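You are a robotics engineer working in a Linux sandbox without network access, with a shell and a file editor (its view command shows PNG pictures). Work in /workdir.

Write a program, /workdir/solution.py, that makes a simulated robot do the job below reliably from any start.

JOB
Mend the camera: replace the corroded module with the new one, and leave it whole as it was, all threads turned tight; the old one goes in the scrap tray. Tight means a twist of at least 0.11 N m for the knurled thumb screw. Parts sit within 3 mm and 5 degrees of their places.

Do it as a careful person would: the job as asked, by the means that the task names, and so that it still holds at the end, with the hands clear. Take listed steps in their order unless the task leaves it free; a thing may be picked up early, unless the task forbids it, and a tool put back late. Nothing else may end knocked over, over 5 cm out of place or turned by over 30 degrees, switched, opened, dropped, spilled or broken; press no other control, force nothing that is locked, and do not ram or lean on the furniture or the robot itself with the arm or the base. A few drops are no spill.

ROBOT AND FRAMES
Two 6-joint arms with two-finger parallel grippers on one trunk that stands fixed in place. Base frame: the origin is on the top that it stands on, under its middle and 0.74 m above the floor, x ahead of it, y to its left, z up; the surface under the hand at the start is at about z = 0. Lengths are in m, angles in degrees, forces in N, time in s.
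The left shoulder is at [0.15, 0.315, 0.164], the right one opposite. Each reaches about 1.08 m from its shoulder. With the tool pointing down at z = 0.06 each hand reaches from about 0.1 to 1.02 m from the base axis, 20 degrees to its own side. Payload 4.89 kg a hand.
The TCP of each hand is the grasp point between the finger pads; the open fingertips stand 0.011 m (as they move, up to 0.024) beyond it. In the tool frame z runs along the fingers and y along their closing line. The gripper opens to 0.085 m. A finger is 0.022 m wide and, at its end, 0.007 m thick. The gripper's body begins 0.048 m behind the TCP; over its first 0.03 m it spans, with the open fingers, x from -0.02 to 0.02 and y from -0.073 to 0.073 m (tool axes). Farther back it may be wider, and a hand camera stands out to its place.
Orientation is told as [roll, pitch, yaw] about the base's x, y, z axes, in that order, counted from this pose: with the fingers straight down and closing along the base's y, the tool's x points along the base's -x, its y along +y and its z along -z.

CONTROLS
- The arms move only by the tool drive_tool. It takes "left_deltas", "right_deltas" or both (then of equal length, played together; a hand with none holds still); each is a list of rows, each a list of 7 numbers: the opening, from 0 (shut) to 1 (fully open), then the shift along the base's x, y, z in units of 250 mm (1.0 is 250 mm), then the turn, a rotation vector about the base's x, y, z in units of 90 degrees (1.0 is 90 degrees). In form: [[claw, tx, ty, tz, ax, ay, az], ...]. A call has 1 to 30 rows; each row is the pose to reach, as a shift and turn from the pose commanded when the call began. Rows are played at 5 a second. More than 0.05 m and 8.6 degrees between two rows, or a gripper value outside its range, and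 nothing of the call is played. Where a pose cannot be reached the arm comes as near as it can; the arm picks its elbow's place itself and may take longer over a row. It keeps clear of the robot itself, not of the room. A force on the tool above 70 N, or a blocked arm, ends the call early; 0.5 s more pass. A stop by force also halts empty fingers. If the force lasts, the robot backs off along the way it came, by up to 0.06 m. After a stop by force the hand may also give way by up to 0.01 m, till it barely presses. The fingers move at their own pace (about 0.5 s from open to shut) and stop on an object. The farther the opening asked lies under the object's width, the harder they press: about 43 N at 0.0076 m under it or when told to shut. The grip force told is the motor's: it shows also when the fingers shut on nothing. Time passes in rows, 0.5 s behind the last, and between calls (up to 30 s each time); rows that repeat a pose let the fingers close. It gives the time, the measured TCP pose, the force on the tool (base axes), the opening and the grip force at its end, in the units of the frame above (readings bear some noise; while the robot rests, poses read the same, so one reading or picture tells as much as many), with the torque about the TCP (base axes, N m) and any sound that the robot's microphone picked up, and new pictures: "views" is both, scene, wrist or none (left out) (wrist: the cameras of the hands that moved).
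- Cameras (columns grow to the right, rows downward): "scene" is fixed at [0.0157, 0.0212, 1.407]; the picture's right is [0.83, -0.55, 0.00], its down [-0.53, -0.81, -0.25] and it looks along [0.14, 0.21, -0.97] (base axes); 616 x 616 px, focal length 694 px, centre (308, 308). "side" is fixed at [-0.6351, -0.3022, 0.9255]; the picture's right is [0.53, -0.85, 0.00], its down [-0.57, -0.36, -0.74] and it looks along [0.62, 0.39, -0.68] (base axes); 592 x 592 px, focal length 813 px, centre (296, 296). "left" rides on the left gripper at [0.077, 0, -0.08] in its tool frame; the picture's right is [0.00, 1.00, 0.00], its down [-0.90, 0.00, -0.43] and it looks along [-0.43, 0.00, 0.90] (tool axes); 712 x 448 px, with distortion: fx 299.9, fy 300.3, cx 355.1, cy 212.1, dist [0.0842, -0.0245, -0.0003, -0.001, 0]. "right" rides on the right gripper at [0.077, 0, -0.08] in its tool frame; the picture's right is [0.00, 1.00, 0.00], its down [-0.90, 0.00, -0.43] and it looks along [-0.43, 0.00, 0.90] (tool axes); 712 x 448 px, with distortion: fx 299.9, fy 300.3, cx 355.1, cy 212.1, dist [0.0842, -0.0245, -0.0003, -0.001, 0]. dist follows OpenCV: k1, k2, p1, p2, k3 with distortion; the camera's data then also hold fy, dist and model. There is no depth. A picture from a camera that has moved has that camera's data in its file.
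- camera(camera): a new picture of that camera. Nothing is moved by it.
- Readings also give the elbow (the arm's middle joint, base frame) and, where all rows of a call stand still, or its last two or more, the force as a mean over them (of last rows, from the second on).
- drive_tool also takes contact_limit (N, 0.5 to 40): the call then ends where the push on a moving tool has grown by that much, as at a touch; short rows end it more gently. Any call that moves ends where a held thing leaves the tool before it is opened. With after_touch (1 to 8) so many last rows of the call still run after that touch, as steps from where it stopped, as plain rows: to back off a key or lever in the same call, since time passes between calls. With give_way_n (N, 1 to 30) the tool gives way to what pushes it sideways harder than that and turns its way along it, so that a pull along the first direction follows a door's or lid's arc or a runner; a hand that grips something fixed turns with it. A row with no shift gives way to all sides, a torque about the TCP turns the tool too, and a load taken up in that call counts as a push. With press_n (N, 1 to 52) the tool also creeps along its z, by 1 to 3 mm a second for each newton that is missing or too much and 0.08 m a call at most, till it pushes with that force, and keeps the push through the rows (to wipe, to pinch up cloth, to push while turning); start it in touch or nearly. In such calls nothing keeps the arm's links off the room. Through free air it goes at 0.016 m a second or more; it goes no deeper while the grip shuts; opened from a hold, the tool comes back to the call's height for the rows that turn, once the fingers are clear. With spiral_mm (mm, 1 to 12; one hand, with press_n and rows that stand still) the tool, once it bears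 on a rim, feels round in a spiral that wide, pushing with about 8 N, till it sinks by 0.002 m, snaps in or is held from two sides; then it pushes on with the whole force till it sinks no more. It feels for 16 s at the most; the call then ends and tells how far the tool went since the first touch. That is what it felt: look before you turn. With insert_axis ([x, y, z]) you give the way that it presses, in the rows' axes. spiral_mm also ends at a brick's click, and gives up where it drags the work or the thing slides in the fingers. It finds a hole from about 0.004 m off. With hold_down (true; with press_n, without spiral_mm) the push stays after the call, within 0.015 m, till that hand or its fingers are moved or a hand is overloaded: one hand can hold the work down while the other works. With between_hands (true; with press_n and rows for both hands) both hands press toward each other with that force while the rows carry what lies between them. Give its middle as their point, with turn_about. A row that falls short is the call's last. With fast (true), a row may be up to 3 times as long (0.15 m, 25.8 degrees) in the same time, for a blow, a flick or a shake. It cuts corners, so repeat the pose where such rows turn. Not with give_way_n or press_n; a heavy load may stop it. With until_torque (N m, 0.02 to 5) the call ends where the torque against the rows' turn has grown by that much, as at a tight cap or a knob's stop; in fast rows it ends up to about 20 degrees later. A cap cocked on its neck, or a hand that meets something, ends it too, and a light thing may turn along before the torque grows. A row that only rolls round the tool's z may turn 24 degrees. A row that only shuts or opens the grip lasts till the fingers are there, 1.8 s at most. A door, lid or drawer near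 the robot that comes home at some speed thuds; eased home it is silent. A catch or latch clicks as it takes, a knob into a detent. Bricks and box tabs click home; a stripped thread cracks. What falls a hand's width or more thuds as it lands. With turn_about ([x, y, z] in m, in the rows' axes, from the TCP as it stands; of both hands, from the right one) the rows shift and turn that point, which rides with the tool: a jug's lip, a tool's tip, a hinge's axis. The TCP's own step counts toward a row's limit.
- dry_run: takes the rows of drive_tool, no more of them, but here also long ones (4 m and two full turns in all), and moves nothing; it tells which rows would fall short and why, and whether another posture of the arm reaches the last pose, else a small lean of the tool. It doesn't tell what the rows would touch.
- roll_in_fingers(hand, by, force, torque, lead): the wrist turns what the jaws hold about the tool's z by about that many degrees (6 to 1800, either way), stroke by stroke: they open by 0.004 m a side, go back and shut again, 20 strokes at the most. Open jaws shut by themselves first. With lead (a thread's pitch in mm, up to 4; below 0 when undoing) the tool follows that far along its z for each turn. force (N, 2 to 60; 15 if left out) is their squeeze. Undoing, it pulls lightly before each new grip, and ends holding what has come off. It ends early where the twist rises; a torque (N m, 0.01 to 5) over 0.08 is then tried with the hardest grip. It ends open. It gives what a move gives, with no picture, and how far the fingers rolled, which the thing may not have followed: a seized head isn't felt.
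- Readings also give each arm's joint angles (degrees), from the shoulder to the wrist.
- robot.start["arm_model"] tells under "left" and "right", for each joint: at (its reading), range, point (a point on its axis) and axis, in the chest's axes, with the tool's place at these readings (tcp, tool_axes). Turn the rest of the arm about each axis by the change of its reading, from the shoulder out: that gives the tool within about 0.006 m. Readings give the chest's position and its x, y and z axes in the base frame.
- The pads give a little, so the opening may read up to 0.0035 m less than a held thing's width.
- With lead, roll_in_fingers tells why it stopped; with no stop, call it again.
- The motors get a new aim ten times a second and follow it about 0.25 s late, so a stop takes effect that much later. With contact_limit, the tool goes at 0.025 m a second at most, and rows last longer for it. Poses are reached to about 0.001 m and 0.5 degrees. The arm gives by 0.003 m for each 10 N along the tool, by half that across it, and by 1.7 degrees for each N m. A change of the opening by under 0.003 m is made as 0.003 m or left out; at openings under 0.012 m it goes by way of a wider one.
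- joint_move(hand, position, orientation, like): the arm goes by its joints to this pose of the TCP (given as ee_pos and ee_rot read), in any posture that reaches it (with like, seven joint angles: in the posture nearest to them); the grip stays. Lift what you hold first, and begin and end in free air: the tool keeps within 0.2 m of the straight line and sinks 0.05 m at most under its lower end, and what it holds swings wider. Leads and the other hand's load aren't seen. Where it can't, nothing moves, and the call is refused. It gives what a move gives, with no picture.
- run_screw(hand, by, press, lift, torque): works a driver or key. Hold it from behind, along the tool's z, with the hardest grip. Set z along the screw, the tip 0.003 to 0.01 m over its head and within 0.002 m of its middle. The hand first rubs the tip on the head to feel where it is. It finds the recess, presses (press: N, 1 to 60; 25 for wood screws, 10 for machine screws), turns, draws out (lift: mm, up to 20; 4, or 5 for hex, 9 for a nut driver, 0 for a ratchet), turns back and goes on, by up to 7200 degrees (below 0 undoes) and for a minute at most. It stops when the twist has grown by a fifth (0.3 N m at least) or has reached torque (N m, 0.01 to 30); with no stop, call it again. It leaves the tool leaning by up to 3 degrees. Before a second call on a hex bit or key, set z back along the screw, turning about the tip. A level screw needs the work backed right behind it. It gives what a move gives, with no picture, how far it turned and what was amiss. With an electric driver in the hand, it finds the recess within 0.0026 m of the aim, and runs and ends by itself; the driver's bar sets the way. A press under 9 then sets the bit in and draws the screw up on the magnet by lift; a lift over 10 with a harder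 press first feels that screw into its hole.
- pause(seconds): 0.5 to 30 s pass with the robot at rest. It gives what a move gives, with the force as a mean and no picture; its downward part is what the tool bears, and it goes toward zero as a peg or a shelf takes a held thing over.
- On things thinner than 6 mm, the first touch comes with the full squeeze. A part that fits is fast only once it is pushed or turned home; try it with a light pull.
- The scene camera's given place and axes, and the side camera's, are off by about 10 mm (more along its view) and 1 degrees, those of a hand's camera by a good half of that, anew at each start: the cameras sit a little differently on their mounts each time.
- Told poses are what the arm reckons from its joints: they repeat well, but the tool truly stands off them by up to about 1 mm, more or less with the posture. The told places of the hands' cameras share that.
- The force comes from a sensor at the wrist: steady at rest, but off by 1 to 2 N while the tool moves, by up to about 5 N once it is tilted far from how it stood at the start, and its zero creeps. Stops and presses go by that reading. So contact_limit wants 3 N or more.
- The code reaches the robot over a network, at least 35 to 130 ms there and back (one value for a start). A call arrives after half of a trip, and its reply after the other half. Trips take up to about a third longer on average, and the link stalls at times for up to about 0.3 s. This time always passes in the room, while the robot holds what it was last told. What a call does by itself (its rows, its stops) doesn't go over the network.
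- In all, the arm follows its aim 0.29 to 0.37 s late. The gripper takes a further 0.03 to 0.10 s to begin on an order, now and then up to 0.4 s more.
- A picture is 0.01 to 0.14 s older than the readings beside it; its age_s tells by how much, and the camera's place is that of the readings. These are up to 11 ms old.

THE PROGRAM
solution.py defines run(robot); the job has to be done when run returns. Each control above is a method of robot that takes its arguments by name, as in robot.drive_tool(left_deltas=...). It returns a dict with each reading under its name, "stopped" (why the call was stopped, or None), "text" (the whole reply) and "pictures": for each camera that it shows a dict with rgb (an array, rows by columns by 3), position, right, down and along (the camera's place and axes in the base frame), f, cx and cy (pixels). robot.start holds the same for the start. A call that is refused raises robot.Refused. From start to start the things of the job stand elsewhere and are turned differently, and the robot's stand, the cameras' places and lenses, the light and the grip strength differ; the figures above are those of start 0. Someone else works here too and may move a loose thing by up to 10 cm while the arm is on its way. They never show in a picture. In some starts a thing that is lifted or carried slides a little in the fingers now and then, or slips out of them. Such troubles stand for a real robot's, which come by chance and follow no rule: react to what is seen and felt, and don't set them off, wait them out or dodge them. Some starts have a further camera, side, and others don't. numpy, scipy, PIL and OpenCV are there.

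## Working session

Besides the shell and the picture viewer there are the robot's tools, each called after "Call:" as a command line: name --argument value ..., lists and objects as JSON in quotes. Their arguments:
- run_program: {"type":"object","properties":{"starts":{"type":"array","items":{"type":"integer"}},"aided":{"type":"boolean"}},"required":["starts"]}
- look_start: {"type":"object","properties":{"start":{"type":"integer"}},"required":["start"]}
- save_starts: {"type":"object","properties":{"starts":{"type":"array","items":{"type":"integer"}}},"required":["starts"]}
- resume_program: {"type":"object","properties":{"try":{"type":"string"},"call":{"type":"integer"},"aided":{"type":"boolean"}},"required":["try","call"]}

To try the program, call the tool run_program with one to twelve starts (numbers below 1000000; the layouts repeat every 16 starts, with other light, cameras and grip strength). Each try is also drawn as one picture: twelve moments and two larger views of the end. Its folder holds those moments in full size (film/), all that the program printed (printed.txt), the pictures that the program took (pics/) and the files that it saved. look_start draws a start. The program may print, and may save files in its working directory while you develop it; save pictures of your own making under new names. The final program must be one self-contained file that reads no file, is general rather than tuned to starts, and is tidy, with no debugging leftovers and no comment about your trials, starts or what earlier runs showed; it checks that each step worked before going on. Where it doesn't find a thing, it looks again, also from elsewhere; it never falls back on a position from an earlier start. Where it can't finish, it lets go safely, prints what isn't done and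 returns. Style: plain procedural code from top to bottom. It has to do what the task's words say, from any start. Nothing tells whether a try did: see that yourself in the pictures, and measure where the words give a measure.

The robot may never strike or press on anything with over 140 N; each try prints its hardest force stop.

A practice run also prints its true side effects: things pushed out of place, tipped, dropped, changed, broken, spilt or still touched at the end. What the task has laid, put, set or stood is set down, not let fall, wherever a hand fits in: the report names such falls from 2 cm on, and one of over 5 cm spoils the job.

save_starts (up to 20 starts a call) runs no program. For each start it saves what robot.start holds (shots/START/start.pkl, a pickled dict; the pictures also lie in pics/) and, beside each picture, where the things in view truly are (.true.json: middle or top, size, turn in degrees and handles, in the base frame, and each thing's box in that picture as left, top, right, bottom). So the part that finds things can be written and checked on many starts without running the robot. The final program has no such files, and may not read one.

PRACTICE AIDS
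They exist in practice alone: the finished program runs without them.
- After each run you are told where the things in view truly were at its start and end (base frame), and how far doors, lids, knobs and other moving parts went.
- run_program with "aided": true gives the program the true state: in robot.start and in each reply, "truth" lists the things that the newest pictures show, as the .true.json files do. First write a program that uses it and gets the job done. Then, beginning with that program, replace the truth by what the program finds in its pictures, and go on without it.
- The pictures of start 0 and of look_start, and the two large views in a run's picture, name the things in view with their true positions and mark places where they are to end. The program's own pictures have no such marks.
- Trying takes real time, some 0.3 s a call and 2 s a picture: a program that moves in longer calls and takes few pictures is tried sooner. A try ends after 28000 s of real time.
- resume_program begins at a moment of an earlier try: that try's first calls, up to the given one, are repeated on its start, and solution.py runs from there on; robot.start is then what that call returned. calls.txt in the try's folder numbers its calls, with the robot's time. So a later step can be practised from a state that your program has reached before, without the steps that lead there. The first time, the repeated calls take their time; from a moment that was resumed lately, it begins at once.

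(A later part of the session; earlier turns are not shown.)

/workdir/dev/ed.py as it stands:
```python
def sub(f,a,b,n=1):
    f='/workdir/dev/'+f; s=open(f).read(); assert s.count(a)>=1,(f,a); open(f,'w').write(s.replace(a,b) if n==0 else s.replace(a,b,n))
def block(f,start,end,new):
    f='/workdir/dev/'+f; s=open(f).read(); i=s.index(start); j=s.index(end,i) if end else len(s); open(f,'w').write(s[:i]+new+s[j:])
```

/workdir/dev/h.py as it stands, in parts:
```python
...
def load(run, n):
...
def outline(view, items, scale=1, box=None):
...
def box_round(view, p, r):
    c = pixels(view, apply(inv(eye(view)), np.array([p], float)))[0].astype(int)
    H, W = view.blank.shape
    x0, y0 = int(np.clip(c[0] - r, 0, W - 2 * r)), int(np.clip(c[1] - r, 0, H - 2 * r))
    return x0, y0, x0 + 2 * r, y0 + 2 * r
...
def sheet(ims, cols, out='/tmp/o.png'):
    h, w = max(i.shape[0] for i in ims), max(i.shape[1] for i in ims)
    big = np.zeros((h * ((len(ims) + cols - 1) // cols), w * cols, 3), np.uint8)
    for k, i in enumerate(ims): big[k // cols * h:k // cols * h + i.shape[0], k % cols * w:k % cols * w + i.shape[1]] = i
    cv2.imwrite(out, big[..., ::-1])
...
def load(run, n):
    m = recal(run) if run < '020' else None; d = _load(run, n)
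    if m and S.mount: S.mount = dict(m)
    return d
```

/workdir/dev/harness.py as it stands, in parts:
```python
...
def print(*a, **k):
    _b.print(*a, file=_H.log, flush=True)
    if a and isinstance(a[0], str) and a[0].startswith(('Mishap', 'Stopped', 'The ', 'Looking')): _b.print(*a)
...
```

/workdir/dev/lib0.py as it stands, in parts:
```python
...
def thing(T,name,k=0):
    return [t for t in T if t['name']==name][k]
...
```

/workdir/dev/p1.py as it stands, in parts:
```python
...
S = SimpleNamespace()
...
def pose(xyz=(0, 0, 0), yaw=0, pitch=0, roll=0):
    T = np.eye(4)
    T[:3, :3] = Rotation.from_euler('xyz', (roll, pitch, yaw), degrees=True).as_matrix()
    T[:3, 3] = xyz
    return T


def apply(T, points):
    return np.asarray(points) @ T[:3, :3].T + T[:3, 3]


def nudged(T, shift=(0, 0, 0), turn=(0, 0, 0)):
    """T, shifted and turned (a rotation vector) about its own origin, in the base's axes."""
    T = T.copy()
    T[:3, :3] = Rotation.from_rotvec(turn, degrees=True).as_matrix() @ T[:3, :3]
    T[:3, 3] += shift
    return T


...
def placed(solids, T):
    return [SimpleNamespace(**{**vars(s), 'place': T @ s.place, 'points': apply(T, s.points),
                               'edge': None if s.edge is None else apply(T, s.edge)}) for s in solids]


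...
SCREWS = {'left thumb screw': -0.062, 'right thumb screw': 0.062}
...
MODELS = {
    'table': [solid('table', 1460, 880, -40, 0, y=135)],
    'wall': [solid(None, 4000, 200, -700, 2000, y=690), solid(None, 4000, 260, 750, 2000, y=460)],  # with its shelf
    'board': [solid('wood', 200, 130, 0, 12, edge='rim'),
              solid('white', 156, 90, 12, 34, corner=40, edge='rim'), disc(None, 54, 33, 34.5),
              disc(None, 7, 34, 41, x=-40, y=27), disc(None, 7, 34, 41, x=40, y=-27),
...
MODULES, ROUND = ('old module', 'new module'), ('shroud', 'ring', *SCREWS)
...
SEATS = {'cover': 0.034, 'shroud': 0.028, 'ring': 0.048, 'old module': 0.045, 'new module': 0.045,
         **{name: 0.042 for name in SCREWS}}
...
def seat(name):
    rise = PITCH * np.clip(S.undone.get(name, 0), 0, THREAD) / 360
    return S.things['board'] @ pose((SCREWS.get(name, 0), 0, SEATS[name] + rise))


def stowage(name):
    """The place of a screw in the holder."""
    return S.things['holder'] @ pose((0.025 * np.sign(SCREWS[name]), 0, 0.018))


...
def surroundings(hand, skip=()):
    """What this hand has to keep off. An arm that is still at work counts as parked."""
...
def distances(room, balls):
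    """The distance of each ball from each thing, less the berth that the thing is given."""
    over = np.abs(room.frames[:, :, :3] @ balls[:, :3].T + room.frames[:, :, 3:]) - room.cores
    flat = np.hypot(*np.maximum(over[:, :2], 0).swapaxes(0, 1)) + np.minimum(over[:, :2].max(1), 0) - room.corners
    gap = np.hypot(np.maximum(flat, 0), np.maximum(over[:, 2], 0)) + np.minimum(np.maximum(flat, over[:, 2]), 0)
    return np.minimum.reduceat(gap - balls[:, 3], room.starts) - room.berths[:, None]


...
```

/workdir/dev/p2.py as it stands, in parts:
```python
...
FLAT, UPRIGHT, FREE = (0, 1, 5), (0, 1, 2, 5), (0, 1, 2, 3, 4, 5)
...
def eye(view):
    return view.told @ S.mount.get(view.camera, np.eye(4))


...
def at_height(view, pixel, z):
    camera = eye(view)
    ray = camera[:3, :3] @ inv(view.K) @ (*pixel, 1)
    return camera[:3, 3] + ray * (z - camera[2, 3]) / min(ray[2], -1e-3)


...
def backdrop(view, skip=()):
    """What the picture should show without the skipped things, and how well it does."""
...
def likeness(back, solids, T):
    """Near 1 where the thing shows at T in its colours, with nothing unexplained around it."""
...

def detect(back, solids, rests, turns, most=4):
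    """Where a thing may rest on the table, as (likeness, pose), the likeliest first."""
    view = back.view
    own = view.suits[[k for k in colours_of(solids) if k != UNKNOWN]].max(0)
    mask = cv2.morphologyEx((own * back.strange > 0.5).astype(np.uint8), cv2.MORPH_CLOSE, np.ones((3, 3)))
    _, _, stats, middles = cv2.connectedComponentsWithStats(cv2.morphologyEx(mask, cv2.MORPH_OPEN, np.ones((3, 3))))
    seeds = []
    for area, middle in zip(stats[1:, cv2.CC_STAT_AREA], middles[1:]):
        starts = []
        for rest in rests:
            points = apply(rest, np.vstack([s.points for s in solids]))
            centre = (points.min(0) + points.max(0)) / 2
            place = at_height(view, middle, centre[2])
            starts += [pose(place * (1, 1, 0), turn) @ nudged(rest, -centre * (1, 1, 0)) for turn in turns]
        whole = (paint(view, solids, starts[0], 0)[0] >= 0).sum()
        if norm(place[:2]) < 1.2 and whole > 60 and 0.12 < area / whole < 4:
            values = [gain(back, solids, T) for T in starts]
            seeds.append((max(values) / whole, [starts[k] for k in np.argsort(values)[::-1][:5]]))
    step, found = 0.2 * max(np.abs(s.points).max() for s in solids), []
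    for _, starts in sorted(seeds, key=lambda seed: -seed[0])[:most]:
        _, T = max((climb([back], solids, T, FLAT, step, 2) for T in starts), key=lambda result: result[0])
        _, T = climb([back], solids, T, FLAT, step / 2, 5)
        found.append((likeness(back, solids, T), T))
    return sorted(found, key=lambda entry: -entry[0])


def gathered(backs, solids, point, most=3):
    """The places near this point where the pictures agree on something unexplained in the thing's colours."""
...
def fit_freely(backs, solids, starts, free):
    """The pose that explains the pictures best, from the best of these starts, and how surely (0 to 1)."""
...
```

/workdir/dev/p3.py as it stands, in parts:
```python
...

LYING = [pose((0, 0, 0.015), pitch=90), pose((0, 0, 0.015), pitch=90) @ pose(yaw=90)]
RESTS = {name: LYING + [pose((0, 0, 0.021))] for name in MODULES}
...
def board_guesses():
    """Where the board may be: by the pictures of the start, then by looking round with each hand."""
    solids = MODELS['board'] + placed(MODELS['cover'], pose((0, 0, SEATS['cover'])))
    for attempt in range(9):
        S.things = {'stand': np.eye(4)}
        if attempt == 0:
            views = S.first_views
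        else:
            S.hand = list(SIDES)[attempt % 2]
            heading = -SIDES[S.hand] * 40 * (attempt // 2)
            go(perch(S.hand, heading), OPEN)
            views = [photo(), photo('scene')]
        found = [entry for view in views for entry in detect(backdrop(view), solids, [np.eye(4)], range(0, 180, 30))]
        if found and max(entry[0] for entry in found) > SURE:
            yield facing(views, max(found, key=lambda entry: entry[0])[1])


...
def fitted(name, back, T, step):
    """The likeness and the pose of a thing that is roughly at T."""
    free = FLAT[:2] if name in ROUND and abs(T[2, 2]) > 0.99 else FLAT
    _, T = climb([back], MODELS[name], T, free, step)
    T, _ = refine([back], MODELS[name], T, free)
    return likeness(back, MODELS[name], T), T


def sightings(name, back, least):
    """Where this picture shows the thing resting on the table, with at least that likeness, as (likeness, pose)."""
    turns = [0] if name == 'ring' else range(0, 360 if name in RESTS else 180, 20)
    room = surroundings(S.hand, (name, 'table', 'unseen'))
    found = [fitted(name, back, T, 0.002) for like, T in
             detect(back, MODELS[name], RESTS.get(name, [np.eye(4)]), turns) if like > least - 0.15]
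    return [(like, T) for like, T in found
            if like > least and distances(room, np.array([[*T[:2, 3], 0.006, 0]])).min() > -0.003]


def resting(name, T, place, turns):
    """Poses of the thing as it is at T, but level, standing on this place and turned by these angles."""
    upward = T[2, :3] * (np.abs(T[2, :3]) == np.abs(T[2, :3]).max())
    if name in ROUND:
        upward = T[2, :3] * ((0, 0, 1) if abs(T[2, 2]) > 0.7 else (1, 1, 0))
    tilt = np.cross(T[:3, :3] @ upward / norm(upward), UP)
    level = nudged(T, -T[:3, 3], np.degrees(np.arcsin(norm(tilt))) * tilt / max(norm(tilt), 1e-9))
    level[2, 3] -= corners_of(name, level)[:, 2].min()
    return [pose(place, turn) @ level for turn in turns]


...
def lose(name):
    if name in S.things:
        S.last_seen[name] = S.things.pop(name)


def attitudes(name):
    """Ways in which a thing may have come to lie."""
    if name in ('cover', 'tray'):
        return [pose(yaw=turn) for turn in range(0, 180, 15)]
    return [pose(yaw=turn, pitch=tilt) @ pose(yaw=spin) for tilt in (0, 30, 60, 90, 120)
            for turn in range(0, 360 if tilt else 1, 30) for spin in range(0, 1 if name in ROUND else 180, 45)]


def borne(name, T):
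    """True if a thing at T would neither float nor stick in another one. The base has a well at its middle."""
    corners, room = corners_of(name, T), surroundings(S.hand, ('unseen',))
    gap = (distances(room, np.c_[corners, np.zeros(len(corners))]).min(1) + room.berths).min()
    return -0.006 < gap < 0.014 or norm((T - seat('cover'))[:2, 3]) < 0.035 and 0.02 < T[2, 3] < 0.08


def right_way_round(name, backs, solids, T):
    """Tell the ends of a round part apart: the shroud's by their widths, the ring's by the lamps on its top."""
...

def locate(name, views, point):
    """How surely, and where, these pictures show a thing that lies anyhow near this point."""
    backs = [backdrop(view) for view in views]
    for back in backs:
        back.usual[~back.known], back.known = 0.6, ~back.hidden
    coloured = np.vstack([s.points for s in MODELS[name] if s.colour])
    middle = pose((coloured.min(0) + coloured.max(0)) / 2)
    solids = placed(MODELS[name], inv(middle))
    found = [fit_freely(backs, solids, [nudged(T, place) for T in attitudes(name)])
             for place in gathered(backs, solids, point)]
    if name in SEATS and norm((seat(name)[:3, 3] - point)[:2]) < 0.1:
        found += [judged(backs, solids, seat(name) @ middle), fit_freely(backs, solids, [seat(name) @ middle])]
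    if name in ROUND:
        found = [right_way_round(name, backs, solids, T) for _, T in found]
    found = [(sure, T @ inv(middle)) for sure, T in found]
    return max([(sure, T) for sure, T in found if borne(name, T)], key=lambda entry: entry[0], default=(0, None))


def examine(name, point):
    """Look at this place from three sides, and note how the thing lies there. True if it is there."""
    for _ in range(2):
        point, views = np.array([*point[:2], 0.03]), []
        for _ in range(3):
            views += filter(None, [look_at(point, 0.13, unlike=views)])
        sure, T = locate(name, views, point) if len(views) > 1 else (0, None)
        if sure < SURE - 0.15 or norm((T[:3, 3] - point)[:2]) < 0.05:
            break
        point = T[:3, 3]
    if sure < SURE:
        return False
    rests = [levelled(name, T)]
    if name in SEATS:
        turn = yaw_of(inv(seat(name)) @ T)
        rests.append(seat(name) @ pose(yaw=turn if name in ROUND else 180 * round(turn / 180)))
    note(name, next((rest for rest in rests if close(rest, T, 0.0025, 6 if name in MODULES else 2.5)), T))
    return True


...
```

View /tmp/o.png

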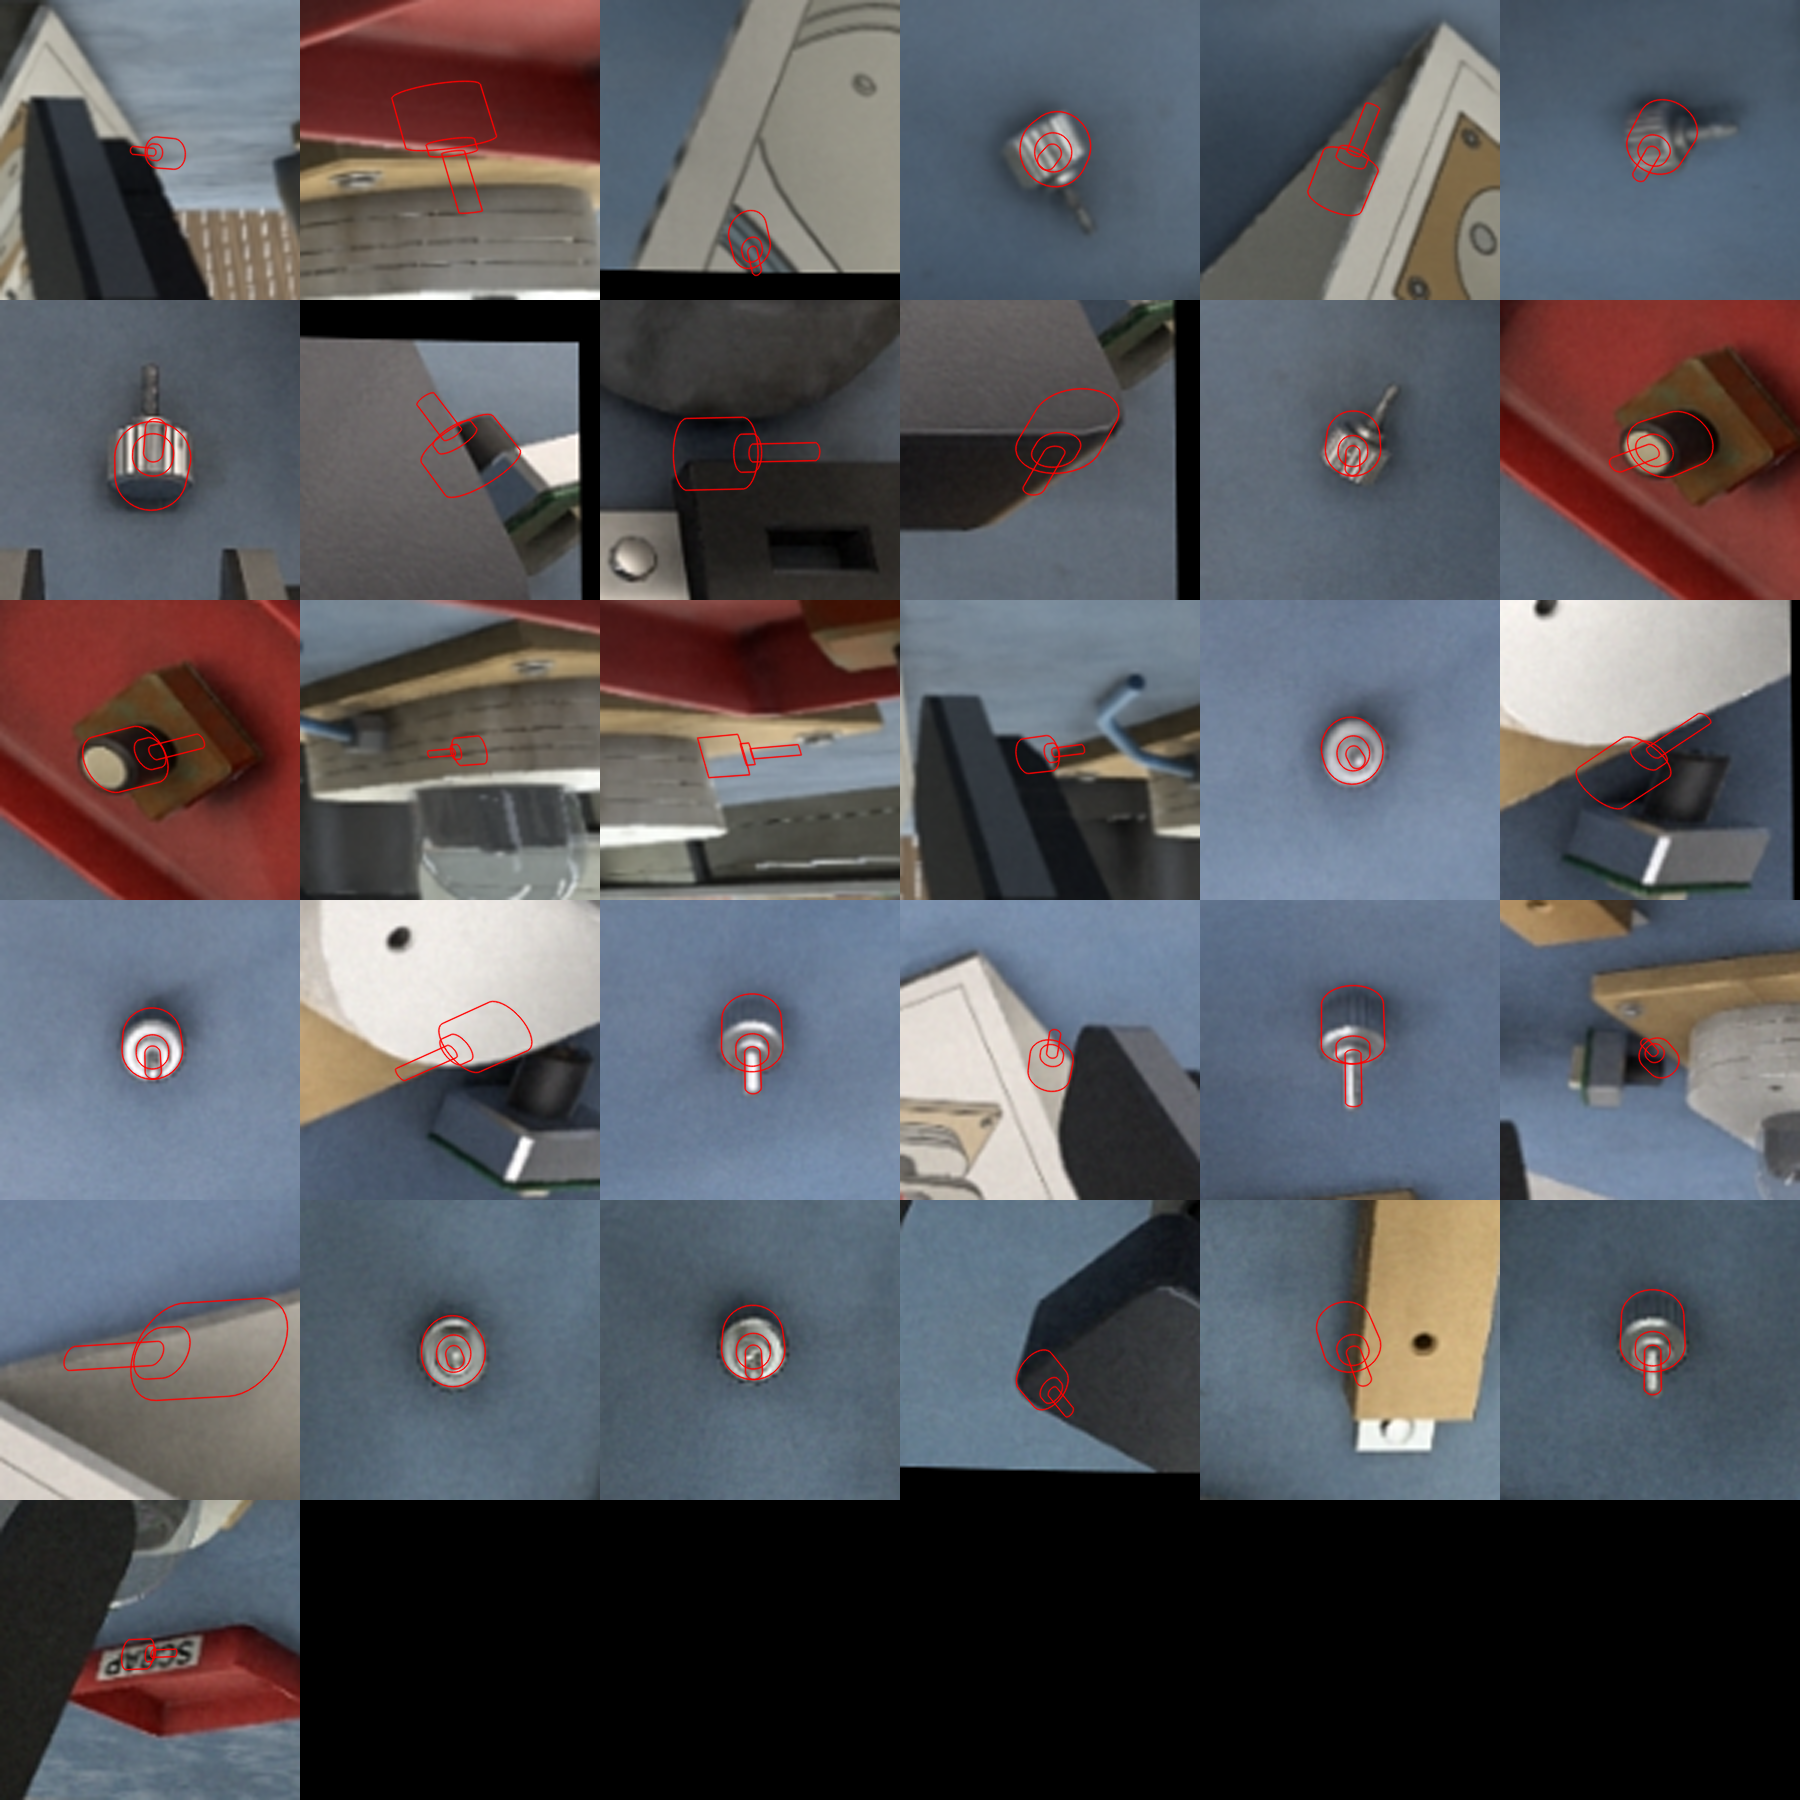

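```bash
cd /workdir; cat > /tmp/e.py <<'E'
exec(open('/workdir/dev/ed.py').read())
sub('p2.py', '''def detect(back, solids, rests, turns, most=4):
    """Where a thing may rest on the table, as (likeness, pose), the likeliest first."""''', '''def middle_of(solids):
    """The middle of what shows of a thing."""
    shown = [s for s in solids if s.colour]
    return np.average([s.place[:3, 3] for s in shown], 0, [np.sort(s.half)[1:].prod() for s in shown])


def detect(back, solids, rests, most=4):
    """Where a thing may rest on the table in one of these attitudes, as (likeness, pose), the likeliest first."""''')
sub('p2.py', '''            points = apply(rest, np.vstack([s.points for s in solids]))
            centre = (points.min(0) + points.max(0)) / 2
            place = at_height(view, middle, centre[2])
            starts += [pose(place * (1, 1, 0), turn) @ nudged(rest, -centre * (1, 1, 0)) for turn in turns]
''', '''            centre = apply(rest, middle_of(solids))
            place = at_height(view, middle, centre[2])
            starts.append(nudged(rest, (place - centre) * (1, 1, 0)))
''')
sub('p3.py', '''detect(backdrop(view), solids, [np.eye(4)], range(0, 180, 30))]''', '''detect(backdrop(view), solids, turned(np.eye(4), 180, 30))]''')
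block('p3.py', 'LYING = [', 'FIXED = ', '''def turned(T, span=360, step=20):
    return [pose(yaw=turn) @ T for turn in range(0, span, step)]


RESTS = {
    **{name: turned(pose((0, 0, 0.015), pitch=90)) + turned(pose((0, 0, 0.021)), 180) for name in MODULES},
    **{name: turned(pose((0, 0, 0.008), pitch=90)) + [pose((0, 0, 0.015), pitch=180)] for name in SCREWS},
    'shroud': [np.eye(4)] + turned(pose((0, 0, 0.025), pitch=90)), 'ring': [np.eye(4)],
    'cover': turned(np.eye(4), 180), 'tray': turned(np.eye(4), 180)}
''')
block('p3.py', "    turns = [0] if name == 'ring' else", "def resting(", '''    room = surroundings(S.hand, (name, 'table', 'unseen'))
    found = [fitted(name, back, T, 0.002) for like, T in detect(back, MODELS[name], RESTS[name]) if like > least - 0.15]
    return [(like, T) for like, T in found
            if like > least and distances(room, np.array([[*T[:2, 3], 0.006, 0]])).min() > -0.003]


''')
sub('p3.py', '''    if name in ('cover', 'tray'):
        return [pose(yaw=turn) for turn in range(0, 180, 15)]
''', '''    if name in ('cover', 'tray'):
        return turned(np.eye(4), 180, 15)
    if name in SCREWS:
        return turned(pose(pitch=90)) + [pose(pitch=180)]
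''')
block('p3.py', 'def locate(', 'def examine(', '''def homes(name):
    return ([seat(name)] if name in SEATS else []) + ([stowage(name)] if name in SCREWS else [])


def locate(name, views, point):
    """How surely, and where, these pictures show a thing that lies anyhow near this point."""
    backs, free = [backdrop(view) for view in views], UPRIGHT if name in SCREWS else FREE
    for back in backs if name not in SCREWS else ():
        back.usual[~back.known], back.known = 0.6, ~back.hidden
    middle = pose(middle_of(MODELS[name]))
    solids = placed(MODELS[name], inv(middle))
    found = [fit_freely(backs, solids, [nudged(T, place) for T in attitudes(name)], free)
             for place in gathered(backs, solids, point)]
    for home in [T @ middle for T in homes(name) if norm((T[:3, 3] - point)[:2]) < 0.1]:
        found += [judged(backs, solids, home, free), fit_freely(backs, solids, [home], free)]
    if name in ('shroud', 'ring'):
        found = [right_way_round(name, backs, solids, T) for _, T in found]
    found = [(sure, T @ inv(middle)) for sure, T in found]
    return max([(sure, T) for sure, T in found if borne(name, T)], key=lambda entry: entry[0], default=(0, None))


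''')
E
python3 /tmp/e.py; cat > /tmp/a.py <<'E'
exec(open('/workdir/dev/h.py').read())
name='left thumb screw'
_r=refine
def refine(*a,**k):
    r=_r(*a,**k); global SH; SH=r[1]; return r
_j=judged
def judged(backs,solids,T,free=FREE):
    r=_j(backs,solids,T,free); print('      sure %.2f share %.2f'%(r[0],SH),[round(likeness(b,solids,r[1]),2) for b in backs],np.round(r[1][:3,3]*1000,1),np.round(r[1][:3,2],2)); 
    for b in backs: ims.append(outline(b.view,[(solids,r[1],(255,0,0))],2,box_round(b.view,r[1][:3,3],45)))
    return r
ims=[]
for run,ns,pt in (('035_start66',(19,20,21),(0.365,0.04)),('035_start66',(57,58,59),(0.06,0.114)),('035_start66',(60,61,62),(0.115,0.18)),('035_start64',(13,14,15),(0.347,0.297)),('035_start65',(13,14,15),(0.12,-0.115))):
    views=[]
    for n in ns: d=load(run,n); views.append(d['view'])
    lose(name); t0=time.time(); print(run,ns)
    sure,T=locate(name,views,np.array([*pt,0.03]))
    print('  %.1fs'%(time.time()-t0),sure,T if T is None else (np.round(T[:3,3]*1000,1),np.round(T[:3,2],2)),[(t['centre'],t['tilt'],t['yaw']) for t in d['truth'] if t['name']=='knurled thumb screw' and t['centre'][2]<0.03])
sheet(ims[:108],9)
E
python3 /tmp/a.py
```

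```text
035_start66 (19, 20, 21)
      sure 0.70 share 0.58 [np.float64(0.84), np.float64(0.66), np.float64(0.82)] [368.3  36.    9.8] [-0.07 -1.    0.  ]
      sure 0.51 share 0.35 [np.float64(0.68), np.float64(0.58), np.float64(0.83)] [369.6  32.6  10.5] [-0.93  0.38  0.  ]
      sure 0.52 share 0.39 [np.float64(0.66), np.float64(0.57), np.float64(0.85)] [369.4  32.5   9.7] [-0.93  0.36  0.  ]
      sure 0.18 share 0.10 [np.float64(0.26), np.float64(0.0), np.float64(1.0)] [439.1 110.4  79.7] [0.57 0.82 0.  ]
      sure 0.18 share 0.08 [np.float64(0.28), np.float64(0.0), np.float64(1.0)] [438.6 110.4  79.1] [0.62 0.79 0.  ]
      sure 0.15 share 0.11 [np.float64(0.19), np.float64(0.0), np.float64(1.0)] [433.2 108.3  86.8] [-0.6 -0.8  0. ]
      sure 0.25 share 0.18 [np.float64(0.31), np.float64(0.0), np.float64(0.99)] [471.3 130.6  38.4] [0.59 0.81 0.  ]
      sure 0.23 share 0.18 [np.float64(0.27), np.float64(0.0), np.float64(1.0)] [473.3 131.5  37.7] [0.64 0.76 0.  ]
      sure 0.25 share 0.19 [np.float64(0.31), np.float64(0.0), np.float64(1.0)] [470.1 128.5  39.6] [0.71 0.7  0.  ]
  1.1s 0.7007048845841758 (array([368.7,  41. ,   9.8]), array([-0.07, -1.  ,  0.  ])) [([0.369, 0.041, 0.008], 90, 180.0)]
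035_start66 (57, 58, 59)
      sure 0.61 share 0.23 [np.float64(0.6), np.float64(0.98), np.float64(0.98)] [162.4 201.   21.1] [-0.25 -0.97  0.  ]
      sure 0.61 share 0.24 [np.float64(0.52), np.float64(0.98), np.float64(0.97)] [161.7 198.   27.5] [-0.27  0.96  0.  ]
      sure 0.61 share 0.24 [np.float64(0.57), np.float64(0.98), np.float64(0.98)] [161.3 197.4  28.1] [-0.38  0.92  0.  ]
      sure 0.60 share 0.22 [np.float64(0.65), np.float64(0.99), np.float64(0.99)] [163.5 198.   25. ] [-0.37  0.93  0.  ]
      sure 0.60 share 0.22 [np.float64(0.64), np.float64(0.98), np.float64(0.98)] [162.8 198.   26.7] [-0.34  0.94  0.  ]
      sure 0.59 share 0.22 [np.float64(0.51), np.float64(0.98), np.float64(0.96)] [161.5 200.2  27.2] [-0.24  0.97  0.  ]
      sure 0.60 share 0.22 [np.float64(0.65), np.float64(0.98), np.float64(0.97)] [162.5 204.   20.6] [-0.24 -0.97  0.  ]
      sure 0.61 share 0.24 [np.float64(0.53), np.float64(0.98), np.float64(0.98)] [161.6 198.1  27.6] [-0.3   0.95  0.  ]
      sure 0.62 share 0.26 [np.float64(0.59), np.float64(0.98), np.float64(0.98)] [162.7 201.2  20.7] [-0.25 -0.97  0.  ]
  1.4s 0 None [([0.369, 0.041, 0.008], 90, 180.0), ([0.073, -0.08, 0.008], 90, -91.0)]
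035_start66 (60, 61, 62)
      sure 0.14 share 0.28 [0, 0, np.float64(0.44)] [180.4 181.2  41.4] [0.37 0.93 0.  ]
      sure 0.15 share 0.30 [0, 0, np.float64(0.44)] [180.4 181.3  41.3] [0.37 0.93 0.  ]
      sure 0.12 share 0.23 [0, 0, np.float64(0.53)] [180.9 179.5  43.8] [0.56 0.83 0.  ]
      sure 0.35 share 0.34 [np.float64(0.55), 0, np.float64(0.36)] [177.4 182.   35.2] [0.17 0.99 0.  ]
      sure 0.17 share 0.34 [0, 0, np.float64(0.42)] [184.8 183.6  41.7] [ 0.52 -0.85  0.  ]
      sure 0.39 share 0.40 [np.float64(0.64), 0, np.float64(0.38)] [173.2 183.3  32.6] [0.02 1.   0.  ]
      sure 0.29 share 0.23 [np.float64(0.96), 0, np.float64(0.35)] [161.9 185.1  20.2] [-0.37  0.93  0.  ]
      sure 0.26 share 0.25 [np.float64(0.91), 0, np.float64(0.26)] [165.4 203.8  25.2] [-0.65 -0.76  0.  ]
      sure 0.23 share 0.29 [np.float64(1.0), 0, np.float64(0.17)] [159.4 204.4  22.1] [-0.01  1.    0.  ]
      sure 0.57 share 0.23 [np.float64(0.91), np.float64(0.99), np.float64(0.45)] [122.1 261.2  46.6] [0. 0. 1.]
      sure 0.60 share 0.21 [np.float64(1.0), np.float64(1.0), np.float64(0.97)] [124.4 247.8  46.6] [0. 0. 1.]
  1.4s 0.3880219926329457 (array([173. , 178.2,  32.6]), array([0.02, 1.  , 0.  ])) [([0.369, 0.041, 0.008], 90, 180.0), ([0.073, -0.08, 0.008], 90, -91.0)]
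035_start64 (13, 14, 15)
      sure 0.90 share 0.81 [np.float64(0.99), np.float64(0.98), np.float64(0.98)] [347.6 296.5   8.5] [ 0.  0. -1.]
      sure 0.58 share 0.47 [np.float64(0.7), np.float64(0.66), np.float64(0.76)] [345.1 295.   10.4] [0.86 0.5  0.  ]
      sure 0.57 share 0.43 [np.float64(0.7), np.float64(0.66), np.float64(0.72)] [344.9 295.3  10.3] [0.9  0.44 0.  ]
      sure 0.94 share 0.88 [np.float64(1.0), np.float64(0.99), np.float64(0.98)] [347.4 296.4   8.4] [ 0.  0. -1.]
      sure 0.59 share 0.51 [np.float64(0.71), np.float64(0.66), np.float64(0.67)] [344.8 295.8   9.8] [0.98 0.22 0.  ]
      sure 0.56 share 0.45 [np.float64(0.7), np.float64(0.67), np.float64(0.57)] [345.1 298.4  10.1] [ 0.69 -0.72  0.  ]
      sure 0.92 share 0.84 [np.float64(1.0), np.float64(0.99), np.float64(0.98)] [347.3 296.5   8.6] [ 0.  0. -1.]
      sure 0.55 share 0.45 [np.float64(0.66), np.float64(0.81), np.float64(0.57)] [348.2 293.3  10.3] [-0.27  0.96  0.  ]
      sure 0.55 share 0.45 [np.float64(0.65), np.float64(0.81), np.float64(0.58)] [348.1 293.6  10.4] [-0.28  0.96  0.  ]
  1.1s 0.9362684196772882 (array([347.4, 296.4,  13.5]), array([ 0.,  0., -1.])) [([0.348, 0.296, 0.015], 180, -61.0)]
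035_start65 (13, 14, 15)
      sure 0.89 share 0.79 [np.float64(0.99), np.float64(0.99), np.float64(0.98)] [ 119.5 -115.2    7.2] [ 0. -0. -1.]
      sure 0.61 share 0.49 [np.float64(0.73), np.float64(0.83), np.float64(0.57)] [ 122.4 -116.     5.7] [-0.97  0.25  0.  ]
      sure 0.59 share 0.44 [np.float64(0.74), np.float64(0.83), np.float64(0.58)] [ 123.  -116.     7.6] [-0.95  0.31  0.  ]
      sure 0.55 share 0.43 [np.float64(0.75), np.float64(0.66), np.float64(0.66)] [ 116.5 -115.2    9.2] [1.   0.01 0.  ]
      sure 0.54 share 0.43 [np.float64(0.71), np.float64(0.64), np.float64(0.64)] [ 116.5 -115.5    6.5] [ 1.   -0.03  0.  ]
      sure 0.50 share 0.36 [np.float64(0.73), np.float64(0.64), np.float64(0.64)] [ 116.  -115.1    7.3] [ 1.   -0.04  0.  ]
      sure 0.91 share 0.83 [np.float64(1.0), np.float64(0.99), np.float64(0.97)] [ 119.7 -114.9    6.9] [ 0. -0. -1.]
      sure 0.57 share 0.43 [np.float64(0.71), np.float64(0.67), np.float64(0.7)] [ 120.  -118.5    7.2] [-0.28  0.96  0.  ]
      sure 0.57 share 0.45 [np.float64(0.71), np.float64(0.68), np.float64(0.69)] [ 119.9 -118.2    7.5] [-0.25  0.97  0.  ]
      sure 0.19 share 0.29 [np.float64(0.08), np.float64(0.0), np.float64(0.19)] [  36.9 -126.2   19. ] [0. 0. 1.]
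      sure 0.14 share 0.24 [np.float64(0.05), np.float64(0.0), np.float64(0.06)] [  41.2 -129.2    2.5] [0. 0. 1.]
  1.2s 0.9076723874160845 (array([ 119.7, -114.9,   11.9]), array([ 0., -0., -1.])) [([0.12, -0.116, 0.015], 180, -32.0)]
```

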